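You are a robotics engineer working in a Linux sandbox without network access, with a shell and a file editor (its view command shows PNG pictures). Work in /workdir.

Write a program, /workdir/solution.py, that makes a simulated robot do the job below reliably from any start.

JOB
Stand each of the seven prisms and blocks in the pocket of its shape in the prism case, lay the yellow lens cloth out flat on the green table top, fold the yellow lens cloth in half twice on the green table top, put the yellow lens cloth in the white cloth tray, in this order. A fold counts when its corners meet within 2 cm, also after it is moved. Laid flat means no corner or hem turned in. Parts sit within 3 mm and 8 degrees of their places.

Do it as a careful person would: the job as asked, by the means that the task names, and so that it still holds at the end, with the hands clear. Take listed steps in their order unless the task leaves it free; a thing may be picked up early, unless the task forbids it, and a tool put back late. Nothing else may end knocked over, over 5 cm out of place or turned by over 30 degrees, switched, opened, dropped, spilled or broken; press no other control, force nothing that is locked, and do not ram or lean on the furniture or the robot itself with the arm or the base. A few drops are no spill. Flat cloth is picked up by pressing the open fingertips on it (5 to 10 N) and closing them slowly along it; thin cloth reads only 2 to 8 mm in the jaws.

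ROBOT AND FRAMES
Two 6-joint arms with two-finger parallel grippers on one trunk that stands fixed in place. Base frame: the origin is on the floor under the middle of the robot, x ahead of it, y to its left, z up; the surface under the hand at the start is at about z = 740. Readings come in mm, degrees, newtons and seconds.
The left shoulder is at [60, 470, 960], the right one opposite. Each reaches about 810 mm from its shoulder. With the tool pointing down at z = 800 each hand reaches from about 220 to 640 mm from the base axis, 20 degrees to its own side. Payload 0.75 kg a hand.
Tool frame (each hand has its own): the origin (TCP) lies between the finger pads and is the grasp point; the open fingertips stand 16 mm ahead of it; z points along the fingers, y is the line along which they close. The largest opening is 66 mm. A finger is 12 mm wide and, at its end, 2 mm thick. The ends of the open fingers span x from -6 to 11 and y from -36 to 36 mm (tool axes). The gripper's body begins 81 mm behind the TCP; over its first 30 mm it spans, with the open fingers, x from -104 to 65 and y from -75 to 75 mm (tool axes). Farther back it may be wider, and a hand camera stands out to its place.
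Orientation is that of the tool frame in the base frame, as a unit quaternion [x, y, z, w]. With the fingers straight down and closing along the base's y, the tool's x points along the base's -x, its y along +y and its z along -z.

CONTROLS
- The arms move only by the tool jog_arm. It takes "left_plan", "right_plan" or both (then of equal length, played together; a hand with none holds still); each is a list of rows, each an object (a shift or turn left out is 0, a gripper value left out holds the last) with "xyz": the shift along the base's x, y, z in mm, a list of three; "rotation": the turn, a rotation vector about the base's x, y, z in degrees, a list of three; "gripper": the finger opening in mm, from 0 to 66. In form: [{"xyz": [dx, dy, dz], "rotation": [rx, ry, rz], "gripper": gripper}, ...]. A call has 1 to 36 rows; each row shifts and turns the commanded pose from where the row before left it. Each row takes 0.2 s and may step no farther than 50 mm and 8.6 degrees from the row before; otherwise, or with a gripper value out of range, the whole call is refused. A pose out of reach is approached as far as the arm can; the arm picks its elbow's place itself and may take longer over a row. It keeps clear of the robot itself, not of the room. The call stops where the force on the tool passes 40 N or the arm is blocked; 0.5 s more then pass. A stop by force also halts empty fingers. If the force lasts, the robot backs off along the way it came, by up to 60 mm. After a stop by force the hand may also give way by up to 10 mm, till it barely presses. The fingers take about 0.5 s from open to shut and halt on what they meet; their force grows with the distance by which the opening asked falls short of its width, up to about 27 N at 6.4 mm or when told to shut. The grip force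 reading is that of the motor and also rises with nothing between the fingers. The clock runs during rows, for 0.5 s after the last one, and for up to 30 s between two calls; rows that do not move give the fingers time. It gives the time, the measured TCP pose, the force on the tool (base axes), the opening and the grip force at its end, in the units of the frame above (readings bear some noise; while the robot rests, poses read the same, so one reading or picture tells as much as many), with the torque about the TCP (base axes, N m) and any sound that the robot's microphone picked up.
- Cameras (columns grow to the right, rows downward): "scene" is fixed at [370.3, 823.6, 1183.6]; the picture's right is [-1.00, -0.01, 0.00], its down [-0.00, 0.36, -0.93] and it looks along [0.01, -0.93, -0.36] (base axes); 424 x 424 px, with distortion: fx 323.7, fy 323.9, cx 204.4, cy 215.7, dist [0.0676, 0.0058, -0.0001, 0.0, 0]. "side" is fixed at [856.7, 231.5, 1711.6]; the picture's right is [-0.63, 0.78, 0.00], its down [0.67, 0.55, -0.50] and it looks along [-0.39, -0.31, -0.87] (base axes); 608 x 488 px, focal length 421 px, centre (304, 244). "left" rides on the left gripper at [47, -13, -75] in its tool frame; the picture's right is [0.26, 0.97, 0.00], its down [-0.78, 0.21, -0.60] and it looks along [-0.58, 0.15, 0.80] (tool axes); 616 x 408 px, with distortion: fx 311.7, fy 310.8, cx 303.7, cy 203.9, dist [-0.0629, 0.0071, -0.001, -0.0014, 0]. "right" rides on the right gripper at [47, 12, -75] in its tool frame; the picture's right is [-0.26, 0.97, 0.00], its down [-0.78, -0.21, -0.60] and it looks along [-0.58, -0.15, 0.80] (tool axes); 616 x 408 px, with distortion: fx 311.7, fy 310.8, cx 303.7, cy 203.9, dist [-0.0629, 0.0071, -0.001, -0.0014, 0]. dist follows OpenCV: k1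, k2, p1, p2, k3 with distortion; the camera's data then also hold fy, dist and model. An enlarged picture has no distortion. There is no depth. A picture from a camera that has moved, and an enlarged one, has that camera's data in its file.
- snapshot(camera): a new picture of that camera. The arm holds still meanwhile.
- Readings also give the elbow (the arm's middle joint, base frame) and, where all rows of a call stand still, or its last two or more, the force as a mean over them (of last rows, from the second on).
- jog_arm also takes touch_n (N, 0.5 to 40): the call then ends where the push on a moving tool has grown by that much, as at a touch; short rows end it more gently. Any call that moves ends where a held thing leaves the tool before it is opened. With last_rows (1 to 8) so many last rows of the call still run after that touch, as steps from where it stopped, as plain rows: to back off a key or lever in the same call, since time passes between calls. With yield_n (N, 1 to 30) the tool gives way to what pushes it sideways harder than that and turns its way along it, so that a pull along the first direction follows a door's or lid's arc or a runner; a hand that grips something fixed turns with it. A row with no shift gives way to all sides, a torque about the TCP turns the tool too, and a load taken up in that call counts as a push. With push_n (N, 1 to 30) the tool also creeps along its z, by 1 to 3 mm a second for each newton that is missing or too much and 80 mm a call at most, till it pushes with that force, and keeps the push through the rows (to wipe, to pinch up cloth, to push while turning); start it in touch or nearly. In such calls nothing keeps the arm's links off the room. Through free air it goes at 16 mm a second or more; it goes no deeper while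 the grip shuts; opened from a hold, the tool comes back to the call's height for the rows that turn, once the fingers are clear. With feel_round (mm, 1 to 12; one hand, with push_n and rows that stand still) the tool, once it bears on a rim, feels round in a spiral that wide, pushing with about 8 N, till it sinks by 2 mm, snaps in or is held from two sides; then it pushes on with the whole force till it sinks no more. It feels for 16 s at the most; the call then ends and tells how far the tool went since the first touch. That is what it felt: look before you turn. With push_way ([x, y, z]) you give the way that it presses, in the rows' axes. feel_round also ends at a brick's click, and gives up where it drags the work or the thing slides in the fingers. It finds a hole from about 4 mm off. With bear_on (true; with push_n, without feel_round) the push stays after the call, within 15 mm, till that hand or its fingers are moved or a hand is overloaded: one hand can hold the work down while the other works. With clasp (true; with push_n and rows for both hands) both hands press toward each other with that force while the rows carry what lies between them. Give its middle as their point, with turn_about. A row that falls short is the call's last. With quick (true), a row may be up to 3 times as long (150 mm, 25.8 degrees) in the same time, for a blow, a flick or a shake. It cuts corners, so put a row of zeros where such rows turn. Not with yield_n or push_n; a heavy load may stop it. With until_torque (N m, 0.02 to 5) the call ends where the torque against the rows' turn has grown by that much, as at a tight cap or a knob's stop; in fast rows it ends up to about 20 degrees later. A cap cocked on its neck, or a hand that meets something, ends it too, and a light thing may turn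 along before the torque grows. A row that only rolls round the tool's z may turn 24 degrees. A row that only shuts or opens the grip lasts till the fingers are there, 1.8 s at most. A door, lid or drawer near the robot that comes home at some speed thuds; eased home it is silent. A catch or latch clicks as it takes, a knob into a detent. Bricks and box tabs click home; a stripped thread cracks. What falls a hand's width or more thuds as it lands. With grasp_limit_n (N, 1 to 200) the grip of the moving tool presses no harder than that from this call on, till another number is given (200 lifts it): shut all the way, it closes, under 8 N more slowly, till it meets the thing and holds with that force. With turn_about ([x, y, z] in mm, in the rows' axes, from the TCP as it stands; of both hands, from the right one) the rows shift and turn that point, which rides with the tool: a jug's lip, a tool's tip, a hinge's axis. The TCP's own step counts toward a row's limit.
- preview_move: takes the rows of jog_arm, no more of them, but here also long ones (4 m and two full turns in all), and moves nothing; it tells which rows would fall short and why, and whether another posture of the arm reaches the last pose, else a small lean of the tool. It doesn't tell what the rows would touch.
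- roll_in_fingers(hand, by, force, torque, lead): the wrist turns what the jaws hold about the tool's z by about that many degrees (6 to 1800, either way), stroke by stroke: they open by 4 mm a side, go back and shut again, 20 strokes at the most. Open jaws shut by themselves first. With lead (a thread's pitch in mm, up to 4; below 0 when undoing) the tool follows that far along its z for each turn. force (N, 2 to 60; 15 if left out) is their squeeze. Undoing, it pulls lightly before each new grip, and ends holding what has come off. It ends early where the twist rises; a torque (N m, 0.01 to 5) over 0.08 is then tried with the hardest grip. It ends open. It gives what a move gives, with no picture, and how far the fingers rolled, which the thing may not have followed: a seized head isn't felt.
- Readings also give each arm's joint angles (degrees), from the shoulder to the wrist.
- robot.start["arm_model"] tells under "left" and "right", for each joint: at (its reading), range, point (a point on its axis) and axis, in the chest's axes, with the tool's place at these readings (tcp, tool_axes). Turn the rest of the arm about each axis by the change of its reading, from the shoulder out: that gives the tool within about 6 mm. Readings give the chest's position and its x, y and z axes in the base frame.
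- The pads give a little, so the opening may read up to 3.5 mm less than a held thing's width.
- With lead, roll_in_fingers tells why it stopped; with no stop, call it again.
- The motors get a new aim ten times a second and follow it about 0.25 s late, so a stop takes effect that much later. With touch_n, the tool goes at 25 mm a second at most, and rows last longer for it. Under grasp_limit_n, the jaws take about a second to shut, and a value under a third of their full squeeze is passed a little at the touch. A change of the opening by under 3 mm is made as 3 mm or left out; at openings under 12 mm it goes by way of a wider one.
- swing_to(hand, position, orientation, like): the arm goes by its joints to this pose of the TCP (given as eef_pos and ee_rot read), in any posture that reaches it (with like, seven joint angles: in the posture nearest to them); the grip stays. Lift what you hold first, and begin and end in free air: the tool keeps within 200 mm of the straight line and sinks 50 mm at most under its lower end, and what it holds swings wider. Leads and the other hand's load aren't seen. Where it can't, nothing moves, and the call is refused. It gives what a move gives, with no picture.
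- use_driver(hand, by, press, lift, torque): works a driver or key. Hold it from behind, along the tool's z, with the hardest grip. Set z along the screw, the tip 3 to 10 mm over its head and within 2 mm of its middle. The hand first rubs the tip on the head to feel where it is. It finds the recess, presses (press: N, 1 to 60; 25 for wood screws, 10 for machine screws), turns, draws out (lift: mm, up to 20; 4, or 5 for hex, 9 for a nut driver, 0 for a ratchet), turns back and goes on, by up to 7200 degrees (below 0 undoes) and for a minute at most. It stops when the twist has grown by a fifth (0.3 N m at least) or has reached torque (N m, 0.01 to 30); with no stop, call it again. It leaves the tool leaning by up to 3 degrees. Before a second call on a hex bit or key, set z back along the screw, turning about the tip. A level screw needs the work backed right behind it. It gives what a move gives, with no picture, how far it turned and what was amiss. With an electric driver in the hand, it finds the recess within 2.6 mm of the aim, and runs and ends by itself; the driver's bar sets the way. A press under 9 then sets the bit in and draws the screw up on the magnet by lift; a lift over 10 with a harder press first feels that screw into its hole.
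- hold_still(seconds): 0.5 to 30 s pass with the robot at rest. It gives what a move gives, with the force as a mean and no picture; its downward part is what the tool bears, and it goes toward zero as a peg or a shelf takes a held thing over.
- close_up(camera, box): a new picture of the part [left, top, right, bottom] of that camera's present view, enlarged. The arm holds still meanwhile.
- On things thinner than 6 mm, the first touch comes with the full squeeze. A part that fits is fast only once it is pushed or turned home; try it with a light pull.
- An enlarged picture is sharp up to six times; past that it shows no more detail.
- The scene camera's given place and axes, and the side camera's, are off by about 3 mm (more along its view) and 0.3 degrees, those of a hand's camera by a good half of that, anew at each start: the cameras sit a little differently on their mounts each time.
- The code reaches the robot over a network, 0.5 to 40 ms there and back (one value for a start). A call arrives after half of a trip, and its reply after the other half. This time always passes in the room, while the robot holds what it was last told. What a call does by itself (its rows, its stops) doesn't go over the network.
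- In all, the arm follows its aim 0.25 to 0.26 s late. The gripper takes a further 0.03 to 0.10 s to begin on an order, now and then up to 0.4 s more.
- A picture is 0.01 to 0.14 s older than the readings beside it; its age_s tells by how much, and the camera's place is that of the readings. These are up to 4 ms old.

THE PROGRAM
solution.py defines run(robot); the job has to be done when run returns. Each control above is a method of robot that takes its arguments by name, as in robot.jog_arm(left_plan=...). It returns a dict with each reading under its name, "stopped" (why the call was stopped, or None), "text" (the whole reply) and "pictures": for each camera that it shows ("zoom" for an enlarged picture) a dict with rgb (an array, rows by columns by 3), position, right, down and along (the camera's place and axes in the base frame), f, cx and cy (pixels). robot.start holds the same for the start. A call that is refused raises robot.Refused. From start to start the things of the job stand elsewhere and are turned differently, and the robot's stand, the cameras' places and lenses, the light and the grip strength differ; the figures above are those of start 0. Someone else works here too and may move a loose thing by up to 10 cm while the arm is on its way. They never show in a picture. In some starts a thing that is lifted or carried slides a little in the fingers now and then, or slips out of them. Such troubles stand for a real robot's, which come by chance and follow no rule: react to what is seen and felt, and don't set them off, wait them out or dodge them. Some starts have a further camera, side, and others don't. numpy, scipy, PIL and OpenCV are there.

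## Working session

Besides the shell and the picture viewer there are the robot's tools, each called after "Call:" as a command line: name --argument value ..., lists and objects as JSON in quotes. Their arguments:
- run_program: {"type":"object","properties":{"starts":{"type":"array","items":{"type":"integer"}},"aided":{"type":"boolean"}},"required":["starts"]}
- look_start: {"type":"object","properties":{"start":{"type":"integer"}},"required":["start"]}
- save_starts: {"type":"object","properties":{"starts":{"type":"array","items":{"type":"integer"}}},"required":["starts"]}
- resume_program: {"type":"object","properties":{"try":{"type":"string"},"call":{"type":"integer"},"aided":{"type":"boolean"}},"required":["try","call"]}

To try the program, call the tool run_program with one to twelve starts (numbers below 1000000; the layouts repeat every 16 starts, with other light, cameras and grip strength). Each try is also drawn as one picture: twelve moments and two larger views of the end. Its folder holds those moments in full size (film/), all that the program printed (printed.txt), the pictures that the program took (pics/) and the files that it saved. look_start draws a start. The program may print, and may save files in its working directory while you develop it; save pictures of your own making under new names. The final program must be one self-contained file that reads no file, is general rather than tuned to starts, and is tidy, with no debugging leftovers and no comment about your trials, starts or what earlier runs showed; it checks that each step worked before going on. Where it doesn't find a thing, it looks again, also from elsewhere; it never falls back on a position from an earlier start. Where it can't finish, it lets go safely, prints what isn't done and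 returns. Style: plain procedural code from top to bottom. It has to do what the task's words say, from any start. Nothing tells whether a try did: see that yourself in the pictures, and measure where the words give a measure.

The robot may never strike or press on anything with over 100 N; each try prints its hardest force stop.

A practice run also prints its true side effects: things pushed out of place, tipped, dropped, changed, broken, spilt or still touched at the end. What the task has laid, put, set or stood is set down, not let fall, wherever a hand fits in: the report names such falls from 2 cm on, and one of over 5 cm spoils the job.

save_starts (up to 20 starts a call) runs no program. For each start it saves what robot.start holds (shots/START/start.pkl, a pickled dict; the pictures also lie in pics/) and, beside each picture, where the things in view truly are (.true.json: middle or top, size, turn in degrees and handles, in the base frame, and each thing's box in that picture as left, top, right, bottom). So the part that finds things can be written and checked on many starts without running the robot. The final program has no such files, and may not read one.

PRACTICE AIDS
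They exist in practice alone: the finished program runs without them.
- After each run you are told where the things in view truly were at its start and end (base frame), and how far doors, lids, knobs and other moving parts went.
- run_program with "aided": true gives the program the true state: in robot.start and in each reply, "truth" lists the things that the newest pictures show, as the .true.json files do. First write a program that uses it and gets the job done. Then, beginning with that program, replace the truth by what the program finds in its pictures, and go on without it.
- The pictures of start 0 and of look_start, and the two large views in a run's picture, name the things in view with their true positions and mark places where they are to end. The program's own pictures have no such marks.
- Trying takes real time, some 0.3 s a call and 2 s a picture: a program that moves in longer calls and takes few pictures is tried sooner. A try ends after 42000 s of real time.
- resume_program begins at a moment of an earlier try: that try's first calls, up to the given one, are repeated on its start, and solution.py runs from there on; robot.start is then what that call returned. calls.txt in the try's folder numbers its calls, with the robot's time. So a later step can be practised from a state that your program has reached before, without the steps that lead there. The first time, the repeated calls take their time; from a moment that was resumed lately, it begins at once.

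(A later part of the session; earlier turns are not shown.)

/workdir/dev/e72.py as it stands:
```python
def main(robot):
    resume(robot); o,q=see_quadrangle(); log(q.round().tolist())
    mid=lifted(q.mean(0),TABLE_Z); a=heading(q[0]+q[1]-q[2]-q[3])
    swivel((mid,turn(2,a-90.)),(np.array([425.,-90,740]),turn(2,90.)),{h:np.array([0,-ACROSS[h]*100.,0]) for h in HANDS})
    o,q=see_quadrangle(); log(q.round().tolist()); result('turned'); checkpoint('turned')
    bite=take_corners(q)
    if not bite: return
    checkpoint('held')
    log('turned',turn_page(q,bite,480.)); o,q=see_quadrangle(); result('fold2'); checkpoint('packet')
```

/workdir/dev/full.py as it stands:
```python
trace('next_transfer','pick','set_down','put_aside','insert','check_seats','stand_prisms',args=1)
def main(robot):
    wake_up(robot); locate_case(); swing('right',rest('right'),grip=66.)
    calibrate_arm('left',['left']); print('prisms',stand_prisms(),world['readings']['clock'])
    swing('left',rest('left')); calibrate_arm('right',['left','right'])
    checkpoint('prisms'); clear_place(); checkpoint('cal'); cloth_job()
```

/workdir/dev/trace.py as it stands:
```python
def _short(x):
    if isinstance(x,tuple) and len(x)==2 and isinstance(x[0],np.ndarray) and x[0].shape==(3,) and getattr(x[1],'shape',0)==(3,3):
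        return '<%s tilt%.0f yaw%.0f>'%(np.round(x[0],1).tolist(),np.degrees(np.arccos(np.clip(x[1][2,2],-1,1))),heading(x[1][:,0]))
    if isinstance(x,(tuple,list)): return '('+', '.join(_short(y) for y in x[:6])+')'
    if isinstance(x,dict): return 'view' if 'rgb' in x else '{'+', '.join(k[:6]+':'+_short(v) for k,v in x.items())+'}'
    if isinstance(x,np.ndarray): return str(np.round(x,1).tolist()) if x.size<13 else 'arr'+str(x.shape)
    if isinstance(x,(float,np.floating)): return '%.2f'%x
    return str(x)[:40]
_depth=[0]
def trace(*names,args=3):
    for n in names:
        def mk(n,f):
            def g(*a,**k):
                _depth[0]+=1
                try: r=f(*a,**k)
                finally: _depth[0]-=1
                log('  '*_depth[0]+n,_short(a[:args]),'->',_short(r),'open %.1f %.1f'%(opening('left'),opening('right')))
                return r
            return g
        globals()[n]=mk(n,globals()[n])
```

```bash
cd /workdir && wc -l src/*.py dev/n1.py dev/cj.py dev/e72.py dev/full.py && cat dev/mk.sh && cat dev/n1.py
```

```text
   205 src/10_arm.py
   192 src/20_move.py
   133 src/30_see.py
   171 src/40_case.py
    76 src/45_calibrate.py
   209 src/50_prisms.py
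   449 src/60_handle.py
   241 src/70_cloth.py
   342 src/80_fold.py
   155 src/85_spread.py
   348 src/87_folds.py
   122 src/88_job.py
    14 src/90_start.py
   111 dev/n1.py
    56 dev/cj.py
     9 dev/e72.py
     6 dev/full.py
  2839 total
#!/bin/bash
cd /workdir; cat src/*.py dev/hooks.py dev/trace.py "$@" > solution.py; python3 -m py_compile solution.py
ACROSS={'left':-1.,'right':1.}
def side_pose(hand,point,ahead,pitch,roll=0.,gape=0.):
    R=turn(2,ahead)@turn(0,ACROSS[hand]*(90.-pitch))@pointing(0.)@turn(2,ACROSS[hand]*roll)
    return point-R@(TIP-[0.,(gape/2+2.5)*ACROSS[hand]*np.cos(np.radians(roll)),0.]),R
def low_tip(hand):
    pose=tool(hand); return apply(pose,TIP-[0.,(opening(hand)/2+2.5)*np.sign(pose[1][2,1]),0.])
def rub(rows,force,**options):
    plans={hand+'_plan':[{},{}]+own+[{}] for hand,own in rows.items()}
    take_readings(world['robot'].jog_arm(push_n=force,push_way=[0,0,-1],**plans,**options))
def ruck(points,ahead,wide=64.,narrow=36.,force=5.):
    """points: middle of the span"""
    chosen=next(joint_stances({h:stances(h,[(p,ahead+ACROSS[h]*90.,lean,.2*abs(lean)) for lean in (0,15,30,40)],wide) for h,p in points.items()}),None)
    if chosen is None: return False
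    swing_all({h:posture_for(h,shifted(w['pose'],45*UP)) for h,w in chosen.items()},TABLE_Z+45.,wide)
    settle({h:shifted(w['pose'],10*UP) for h,w in chosen.items()},1.5,2)
    move({h:[shifted(w['pose'],0*UP)] for h,w in chosen.items()},4.)
    n=7
    rub({h:[{'gripper':float(g),'xyz':((wide-narrow)/2/n*bearing(ahead)).tolist()} for g in np.linspace(wide,narrow,n+1)[1:]] for h in chosen},force)
    probe('rucked',list(points))
    mid={h:lifted(tip(h),TABLE_Z) for h in chosen}
    slide_off(list(points),[45*UP])
    return mid
def glide(goals,ahead,pitch):
    for _ in range(3):
        poses={h:side_pose(h,lifted(p,low_tip(h)[2]),ahead,pitch,0.,opening(h)) for h,p in goals.items()}
        n=min(int(max(max(np.linalg.norm((p-low_tip(h))[:2]),gap(poses[h],tool(h))[1]) for h,p in goals.items())/3.),33)
        if n>1:
            rub({h:[{'xyz':((pose[0]-tool(h)[0])/n).tolist(),'rotation':(to_rotvec(pose[1]@tool(h)[1].T)/n).tolist()}]*n for h,pose in poses.items()},2.)
def move_upper_fingers(hands,gape):
    n=int(max(abs(gape-opening(h)) for h in hands)/6.)+1; plans={}
    for h in hands:
        y=tool(h)[1][:,1]; step=y*np.sign(y[2])*(gape-opening(h))/2/n
        plans[h+'_plan']=[{'xyz':step.tolist(),'gripper':float(g)} for g in np.linspace(opening(h),gape,n+1)[1:]]+[{},{}]
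    take_readings(world['robot'].jog_arm(**plans))
def slip_in(mouths,ahead,depth=22.):
    hands=list(mouths); way={h:bearing(ahead+ACROSS[h]*90.) for h in hands}
    def poses(z): return {h:side_pose(h,mouths[h]-14*way[h]+z*UP,ahead,33.,0.,66.) for h in hands}
    swing_all({h:joints_for(h,p,USUAL_WRIST) for h,p in poses(50.).items()},TABLE_Z+45.)
    settle(poses(10.),1.5,2); move({h:[p] for h,p in poses(0.).items()},4.)
    probe('before',hands)
    glide({h:mouths[h]+depth*way[h] for h in hands},ahead,33.)
    probe('in',hands)
    glide({h:mouths[h]+depth*way[h] for h in hands},ahead,47.)
    move_upper_fingers(hands,0.)
    probe('shut',hands)
    return all(map(has_cloth,hands))
def clear_pose(hand,point,ahead,roll):
    pts=things()
    for pitch in range(15,75,3):
        pose=side_pose(hand,point,ahead,pitch,roll)
        if apply(pose,BODY_CORNERS)[:,2].min()>TABLE_Z+18. and clearance(pose,20.,pts)>10. and joints_for(hand,pose) is not None: break
    return pose
def page_turn(first,goal,aheads,angles):
    return {h:[clear_pose(h,p,np.interp(a,(0,180),aheads),a) for p,a in zip(arc(first[h],goal[h],angles),angles)] for h in first}
def frames_of(quad):
    """per hand: frame at the near corner, x along its side hem"""
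    return {'left':(lifted(quad[1],TABLE_Z),turn(2,heading(quad[0]-quad[1]))),'right':(lifted(quad[2],TABLE_Z),turn(2,heading(quad[3]-quad[2])))}
def take_corners(quad,back=40.):
    F=frames_of(quad); ahead=heading(quad[0]+quad[3]-quad[1]-quad[2])
    mid=ruck({h:apply(F[h],[back,ACROSS[h]*12.,0.]) for h in HANDS},ahead)
    log('mid',mid and {h:apply(inverse(F[h]),mid[h]) for h in HANDS})
    if not mid: return None
    ok=slip_in({h:apply(F[h],[back+3.,0.,0.]) for h in HANDS},ahead)
    bite={h:np.array([back,apply(inverse(F[h]),tip(h))[1],0.]) for h in HANDS}
    log('bite',ok,bite,[opening(h) for h in HANDS])
    return bite if ok else None
def let_go(hands,ahead):
    move_upper_fingers(hands,16.); probe('opened',hands)
    move({h:[shifted(tool(h),-d*bearing(ahead+ACROSS[h]*90.)+z*UP) for d,z in ((12,0),(30,4),(40,50))] for h in hands},8.)
    probe('released',hands)
def turn_page(quad,bite,far_x=490.):
    ahead=heading(quad[0]+quad[3]-quad[1]-quad[2]); out=bearing(ahead)
    T=TC(); ids={h:np.linalg.norm(T[:,:2]-quad[k],axis=1)<40 for h,k in zip(HANDS,(0,3))}
    pull=-max(quad[[0,3],0].max()-far_x,0.)*out
    F=frames_of(quad); first={h:apply(F[h],bite[h])+pull for h in HANDS}
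    def goals():
        T=TC(); c={h:lifted(T[ids[h]].mean(0),TABLE_Z) for h in HANDS}; a=heading(c['left']-c['right'])-90.
        return {h:c[h]+turn(2,a)@(bite[h]*[-1,1,0]) for h in HANDS},a
    if not move({h:[clear_pose(h,p,ahead,r) for p,r in ((first[h]-pull+30*UP,10.),(first[h]+42*UP,20.))] for h in HANDS},12.): return False
    probe('drawn',HANDS)
    for angles in ((45,70,90),(110,135),(150,165,180)):
        goal,a=goals(); P=page_turn(first,goal,(ahead,a),angles); log('goal',goal,a)
        if not move(P,14.): return False
        if angles[-1]==180: settle({h:P[h][-1] for h in HANDS},1.5,2)
        probe('turn%d'%angles[-1],HANDS)
    let_go(HANDS,a); world['cloth']=(goal['left']+goal['right'])/2-30*out
    return True

def drag(point,travel,twist,yaw):
    hand='right'; point=lifted(point,TABLE_Z+2.)
    pose=tilted(point,pointing(yaw)); step_aside(['left']); swing(hand,posture_for(hand,shifted(pose,45*UP)),TABLE_Z+45.,grip=64.); touch_down(hand,pose)
    n=int(max(np.linalg.norm(travel)/10,abs(twist)/4))+1
    rub({hand:[{'xyz':(travel/n).tolist(),'rotation':[0,0,twist/n]}]*n},3.)
    probe('dragged',HANDS); slide_off([hand],[40*UP]); world['cloth']=point+travel
def rows_through(poses):
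    return [{'xyz':(b[0]-a[0]).tolist(),'rotation':to_rotvec(b[1]@a[1].T).tolist()} for a,b in zip(poses,poses[1:])]
def swivel(first,last,spots):
    """slide the cloth under both hands from one pose to another; spots in its frame"""
    n=int(max(gap(first,last)[0]/8.,gap(first,last)[1]/3.5))+1; frames=[blend(first,last,t) for t in np.linspace(0,1,n+1)]
    twist=to_rotvec(last[1]@first[1].T)[2]; paths={}
    for h,spot in spots.items():
        outward=heading(apply(frames[n//2],spot)-world[h]['shoulder'])-twist/2; best=(np.inf,None)
        for off,lean in itertools.product((0,-20,20),(0,15,30,42)):
            own=compose(inverse(first),tip_pose(apply(first,spot)+2*UP,outward+off,lean))
            cost=sum(effort(h,compose(f,own))[1] for f in (frames[0],frames[n//2],frames[-1]))+.2*lean+.1*abs(off)
            if cost<best[0]: best=(cost,own,off,lean)
        log('swivel',h,best[0],best[2:]); paths[h]=[compose(f,best[1]) for f in frames]
    swing_all({h:posture_for(h,shifted(p[0],45*UP)) for h,p in paths.items()},TABLE_Z+45.,50.)
    settle({h:shifted(p[0],10*UP) for h,p in paths.items()},1.5,2); move({h:[shifted(p[0],-UP)] for h,p in paths.items()},4.)
    rub({h:rows_through(p) for h,p in paths.items()},2.)
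    probe('swivelled',HANDS); slide_off(HANDS,[40*UP]); world['cloth']=last[0]
```

```bash
cd /workdir && cat src/70_cloth.py
```

```text
# ---------------------------------------------------------------- seeing the cloth and the tray

CLOTH_SIDE, TRAY_SIDE, TRAY_HEIGHT = 290.0, 210.0, 25.0
MAP_STEP = 2.0
MAP = grid_on((150, -800), (950, 600), MAP_STEP, TABLE_Z + 1.5)
SQUARE = np.array([[1.0, 1], [-1, 1], [-1, -1], [1, -1]]) / 2


def cloth_mask(view):
    r, g, b = np.moveaxis(cv2.GaussianBlur(view["rgb"], (0, 0), 0.6) + 4.0, -1, 0).clip(1.0)
    return (r * g > 3.0 * b * b) & (r > 0.9 * g) & (r < 1.55 * g) & (g > 35)


def largest_patch(mask):
    labels = ndimage.label(mask)[0]
    return ndimage.binary_fill_holes(labels == 1 + np.bincount(labels.ravel(), minlength=2)[1:].argmax())


def depth_in(region):
    """How far each cell of the map lies inside a region; below zero outside it."""
    inner, outer = (cv2.distanceTransform(part.astype(np.uint8), cv2.DIST_L2, 5) for part in (region, ~region))
    return (inner - outer - np.where(region, 0.5, -0.5)).clip(-500, 500) * MAP_STEP


def map_at(values, points):
    cells = (np.asarray(points, float)[..., :2] - MAP[0, 0, :2]) / MAP_STEP
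    return ndimage.map_coordinates(values, [cells[..., 1], cells[..., 0]], order=1, mode="nearest")


def region_of(polygon):
    cells = (np.asarray(polygon)[:, :2] - MAP[0, 0, :2]) / MAP_STEP * 16
    return cv2.fillPoly(np.zeros(MAP.shape[:2], np.uint8), [cells.round().astype(np.int32)], 1, shift=4) > 0


def outline_of(region):
    """Points round a region of the map, counter-clockwise and 2 mm apart."""
    contours = cv2.findContours(region.astype(np.uint8), cv2.RETR_EXTERNAL, cv2.CHAIN_APPROX_NONE)[0]
    line = max(contours, key=len)[::-1, 0] * MAP_STEP + MAP[0, 0, :2]
    line = ndimage.gaussian_filter1d(line, 0.8, axis=0, mode="wrap")
    line = np.r_[line, line[:1]]
    marks = np.r_[0.0, np.cumsum(np.linalg.norm(np.diff(line, axis=0), axis=1))]
    return np.array([np.interp(np.arange(0.0, marks[-1] - 1.0, 2.0), marks, axis) for axis in line.T]).T


def rectangle(place, length, width):
    """The corners of a level rectangle round a pose, counter-clockwise from its far left one."""
    return apply(place, np.c_[SQUARE * [length, width], np.zeros(4)])


def swing_all(goals, floor=TABLE_Z + 70.0, grip=66.0):
    """Take hands through free air to their joints, together."""
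    tracks = {hand: swing_track(hand, q, floor, ()) for hand, q in goals.items()}
    follow(pace(tracks, 45.0), {hand: [grip] for hand in goals})
    return all(gap(tool(hand), tool_at(hand, q))[0] < 15.0 or swing(hand, q, floor) for hand, q in goals.items())


def rest(hand):
    return posture_for(hand, (world[hand]["shoulder"] + [280.0, 0.0, 60.0], pointing(0.0, 15.0)))


def step_aside(hands):
    for hand in hands:
        if np.abs(world[hand]["q"] - rest(hand)).max() > 5.0:
            swing(hand, rest(hand))


def reach_to(hand, point):
    return np.linalg.norm(np.asarray(point)[..., :2] - world[hand]["shoulder"][:2], axis=-1)


def watch(spot):
    """Pictures of a spot of the table from high above, taken by the hands that are near enough."""
    target, goals = lifted(spot, TABLE_Z), {}
    near = sorted(HANDS, key=lambda hand: reach_to(hand, target))
    near = near if reach_to(near[1], target) <= 770.0 else near[:1]
    for hand in near:
        outward = heading(target - world[hand]["shoulder"])
        options = (viewpoint(hand, target, distance, sight_line(outward, tilt), (305, 95 + 50 * len(near)), outward)
                   for distance, tilt in ((510.0, 18.0), (460.0, 5.0), (435.0, -8.0), (380.0, -15.0)))
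        goals[hand] = next((q for q in options if q is not None), None)
    near = [hand for hand in near if goals[hand] is not None]
    if len(near) == 2 and apart({hand: {"q": q, "pose": tool_at(hand, q), "gape": 66.0} for hand, q in goals.items()}) < 30.0:
        near = near[:1]
    swing_all({hand: goals[hand] if hand in near else rest(hand) for hand in HANDS})
    return [look(hand) for hand in near]


def chart(views):
    """Maps of the cloth, of the bare table and of all that the views show."""
    yellow, seen = share_seen(views, [cloth_mask(view) for view in views], MAP)
    green = share_seen(views, [table_and_glass(view)[0] for view in views], MAP)[0]
    return largest_patch(yellow > np.maximum(0.3, 1.1 * green)), green > 0.3, seen > 0.5


def see_cloth():
    """The cloth's outline, from as many views as it takes to see all of it; None if it is nowhere on the table."""
    views, spot, outline = [], world["cloth"], None
    elsewhere = [(450, -50), (520, -380), (520, 250), (680, -250), (420, -600), (420, 550)]
    for _ in range(7):
        views += watch(spot)
        cloth, _, seen = chart(views)
        if cloth.sum() * MAP_STEP ** 2 < 5000.0:
            spot = elsewhere[0]
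            elsewhere = elsewhere[1:] + [spot]
            continue
        outline, world["cloth"] = outline_of(cloth), MAP[cloth].mean(axis=0)
        cut = outline[map_at(depth_in(seen), outline) < 3.0]
        if len(cut) < 3:
            break
        spot = cut[np.linalg.norm(cut - spot[:2], axis=1).argmax()]
    return outline


def area_of(outline):
    return cv2.contourArea(outline.astype(np.float32))


def four_corners(outline, out):
    """An outline's corners as a rectangle's, counter-clockwise from the far left one as seen along the heading `out`."""
    yaw = out + wrap(cv2.minAreaRect(outline.astype(np.float32))[2] - out, 90.0)
    return [{"at": outline[(outline @ bearing(yaw + angle)[:2]).argmax()], "inward": yaw + angle + 180.0, "angle": 90.0}
            for angle in (45.0, 135.0, 225.0, 315.0)]


def shape_of(outline, corners):
    """The lengths of the left, near, right and far side between four corners, and how far the outline strays from them."""
    points = np.array([corner["at"] for corner in corners])
    stray = max(abs(cv2.pointPolygonTest(points.astype(np.float32), point, True)) for point in outline.tolist())
    return np.linalg.norm(np.roll(points, -1, axis=0) - points, axis=1), stray


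def quadrangle(outline, out):
    """Where straight lines along an outline's four sides meet, counter-clockwise from the far left as seen along `out`."""
    ends, lines = np.array([corner["at"] for corner in four_corners(outline, out)]), []
    for first, last in zip(ends, np.roll(ends, -1, axis=0)):
        length, along = np.linalg.norm(last - first), unit(last - first)
        x, y = np.array([along, [-along[1], along[0]]]) @ (outline - (first + last) / 2).T
        own = (np.abs(x) < 0.5 * length - 14.0) & (np.abs(y) < 35.0)
        dx, dy, *point = cv2.fitLine((outline[own] if own.sum() > 5 else np.array([first, last])).astype(np.float32),
                                     cv2.DIST_HUBER, 1.5, 0.01, 0.01).ravel()
        lines.append([-dy, dx, dy * point[0] - dx * point[1]])
    meetings = np.cross(np.roll(lines, 1, axis=0), lines)
    return meetings[:, :2] / (meetings[:, 2:] + 1e-9)


def on_side(quad, side, share=0.5):
    """A spot on the left, near, right or far side (0 to 3) of a quadrangle, described like a corner."""
    first, last = quad[side], quad[(side + 1) % 4]
    return {"at": first + share * (last - first), "inward": heading(last - first) + 90.0, "angle": 180.0, "square": True}


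def corner_of(outline, quad, k):
    """A corner of the cloth's quadrangle, with how far the cloth stops short of it and how blunt it is there."""
    inward = heading(unit(quad[k - 1] - quad[k]) + unit(quad[(k + 1) % 4] - quad[k]))
    depth, across = ((outline - quad[k]) @ turn(2, inward)[:2, :2]).T
    return {"at": quad[k], "inward": inward, "short": depth.min(), "blunt": np.ptp(across[depth < depth.min() + 9.0]) - 18.0}


def frame_of(spot):
    return lifted(spot["at"], TABLE_Z), turn(2, spot["inward"])


def sides_of(quad):
    return np.linalg.norm(np.roll(quad, -1, axis=0) - quad, axis=1)


def displacement(points, normals, views, reach):
    """The motion on the table that lays points of the cloth's outline on its border with the green in the views, and
    by how much most of them fit it then."""
    offsets, pivot, slopes, misses = np.arange(-reach - 9.0, reach + 9.1), points.mean(axis=0), [], []
    for view in views:
        pixels = project(view, points[:, None] + offsets[:, None] * normals[:, None] + 1.5 * UP)
        yellow, green = (sample(mask & ~finger_mask(view), pixels) for mask in (cloth_mask(view), table_and_glass(view)[0]))
        step = ndimage.correlate1d(yellow, np.array([1.0, 1, 1, 0, -1, -1, -1]) / 3, axis=1)
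        found, height = strongest_step((step * (np.roll(green, -6, axis=1) > 0.5))[:, 9:-9], offsets[9:-9])
        slopes.append(np.c_[normals[:, :2], np.radians(np.cross(points - pivot, normals)[:, 2])][height > 0.6])
        misses.append(found[height > 0.6])
    slopes, misses, prior = np.concatenate(slopes), np.concatenate(misses), np.diag([0.01, 0.01, 0.5])
    step = robust_step(slopes, misses, 2.0, prior, robust_step(slopes, misses, reach / 4.0, prior)[0])[0]
    R, misfit = turn(2, step[2]), np.percentile(np.abs(misses - slopes @ step), 85) if len(misses) > 12 else reach
    log("   displacement", step, len(misses), len(points), misfit)
    return (pivot + lifted(step, 0.0) - R @ pivot, R), misfit


def find_tray(views):
    """The pose of the tray's floor, by matching a white square on the green; None if the views do not show it."""
    greens = [table_and_glass(view)[0] for view in views]
    whites = [(view["rgb"].min(axis=2) > 85) & ~green & ~cloth_mask(view) for view, green in zip(views, greens)]
    white, green = (share_seen(views, masks, MAP + (TRAY_HEIGHT - 4.0) * UP)[0] for masks in (whites, greens))
    evidence, half, best = np.float32(white * (MAP[..., 0] > 200.0) - green), 90, (0.0, None)
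    for yaw in np.arange(-45.0, 45.0, 1.5):
        pattern = np.zeros((2 * half + 1, 2 * half + 1), np.float32)
        for side, value in ((TRAY_SIDE + 40.0, -1.0), (TRAY_SIDE, 1.0), (TRAY_SIDE - 70.0, 0.3)):
            corners = (SQUARE @ turn(2, yaw)[:2, :2].T * side / MAP_STEP + half) * 16
            cv2.fillPoly(pattern, [corners.round().astype(np.int32)], value, shift=4)
        _, score, _, (x, y) = cv2.minMaxLoc(cv2.filter2D(evidence, -1, pattern / np.abs(pattern).sum()))
        if score > best[0]:
            best = (score, (lifted(MAP[y, x], TABLE_Z + 3.0), turn(2, yaw)))
    return best[1] if best[0] > 0.4 else None


def corners_along(outline):
    """The convex corners of an outline, each with its place, inward bisector and angle."""
    def angles(reach):
        ahead, behind = np.roll(outline, -reach, axis=0) - outline, np.roll(outline, reach, axis=0) - outline
        return np.degrees(np.arctan2(behind[:, 1], behind[:, 0]) - np.arctan2(ahead[:, 1], ahead[:, 0])) % 360, ahead

    wide, ahead = angles(14)
    fine = angles(6)[0]
    blunt = wide + fine
    peaks = np.flatnonzero((blunt == ndimage.minimum_filter1d(blunt, 21, mode="wrap")) & (wide < 150))
    return [{"at": outline[k], "inward": heading(ahead[k]) + wide[k] / 2, "angle": wide[k],
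             "doubt": abs(wide[k] - 92.0) + 0.7 * abs(fine[k] - 98.0)} for k in peaks]


def choose_strip_place(room):
    """The point a little to the right at which the cloth has room when it is folded once."""
    rim = along_outline(SQUARE * [CLOTH_SIDE / 2, CLOTH_SIDE], 20.0, 0.0)[0]
    return min((np.array([372.0, y, TABLE_Z]) for y in range(-60, -201, -10)),
               key=lambda point: 5.0 * max(0.0, 32.0 - map_at(room, point + rim[rim[:, 1] > 0]).min()) - point[1])


def choose_place(room):
    """The pose at which the flat cloth has room on the table, within reach of both hands."""
    clear = depth_in(~region_of(rectangle(world["case"], *2 * CASE_HALF[:2])))
    middles, best = grid_on((380, -200), (520, 100), 5.0, TABLE_Z).reshape(-1, 1, 3), (np.inf, None)
    for yaw in range(-30, 31, 5):
        corners = rectangle((np.zeros(3), turn(2, yaw)), 295.0, 295.0)
        rim = middles + along_outline(corners[:, :2], 20.0, 0.0)[0]
        nearest = map_at(clear, rim).min(axis=1)
        cost = 2.0 * (18.0 - map_at(room, rim).min(axis=1)).clip(0) + 0.4 * abs(yaw)
        cost += 3.0 * (25.0 - nearest).clip(0) + 0.4 * (55.0 - nearest).clip(0)
        cost += 0.3 * (20.0 - map_at(clear, rim + 60.0 * bearing(yaw)).min(axis=1)).clip(0)
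        cost += 3.0 * (270.0 - rim[..., 0].min(axis=1)).clip(0)
        for hand, own in zip(HANDS, (corners[:2], corners[2:])):
            reach = reach_to(hand, middles + own).max(axis=1)
            cost += 0.1 * (reach - 560.0).clip(0) + 0.4 * (reach - 670.0).clip(0) + 10.0 * (reach - 715.0).clip(0)
        best = min(best, (cost.min(), (middles[cost.argmin(), 0], turn(2, yaw))), key=lambda option: option[0])
    return best[1]
```

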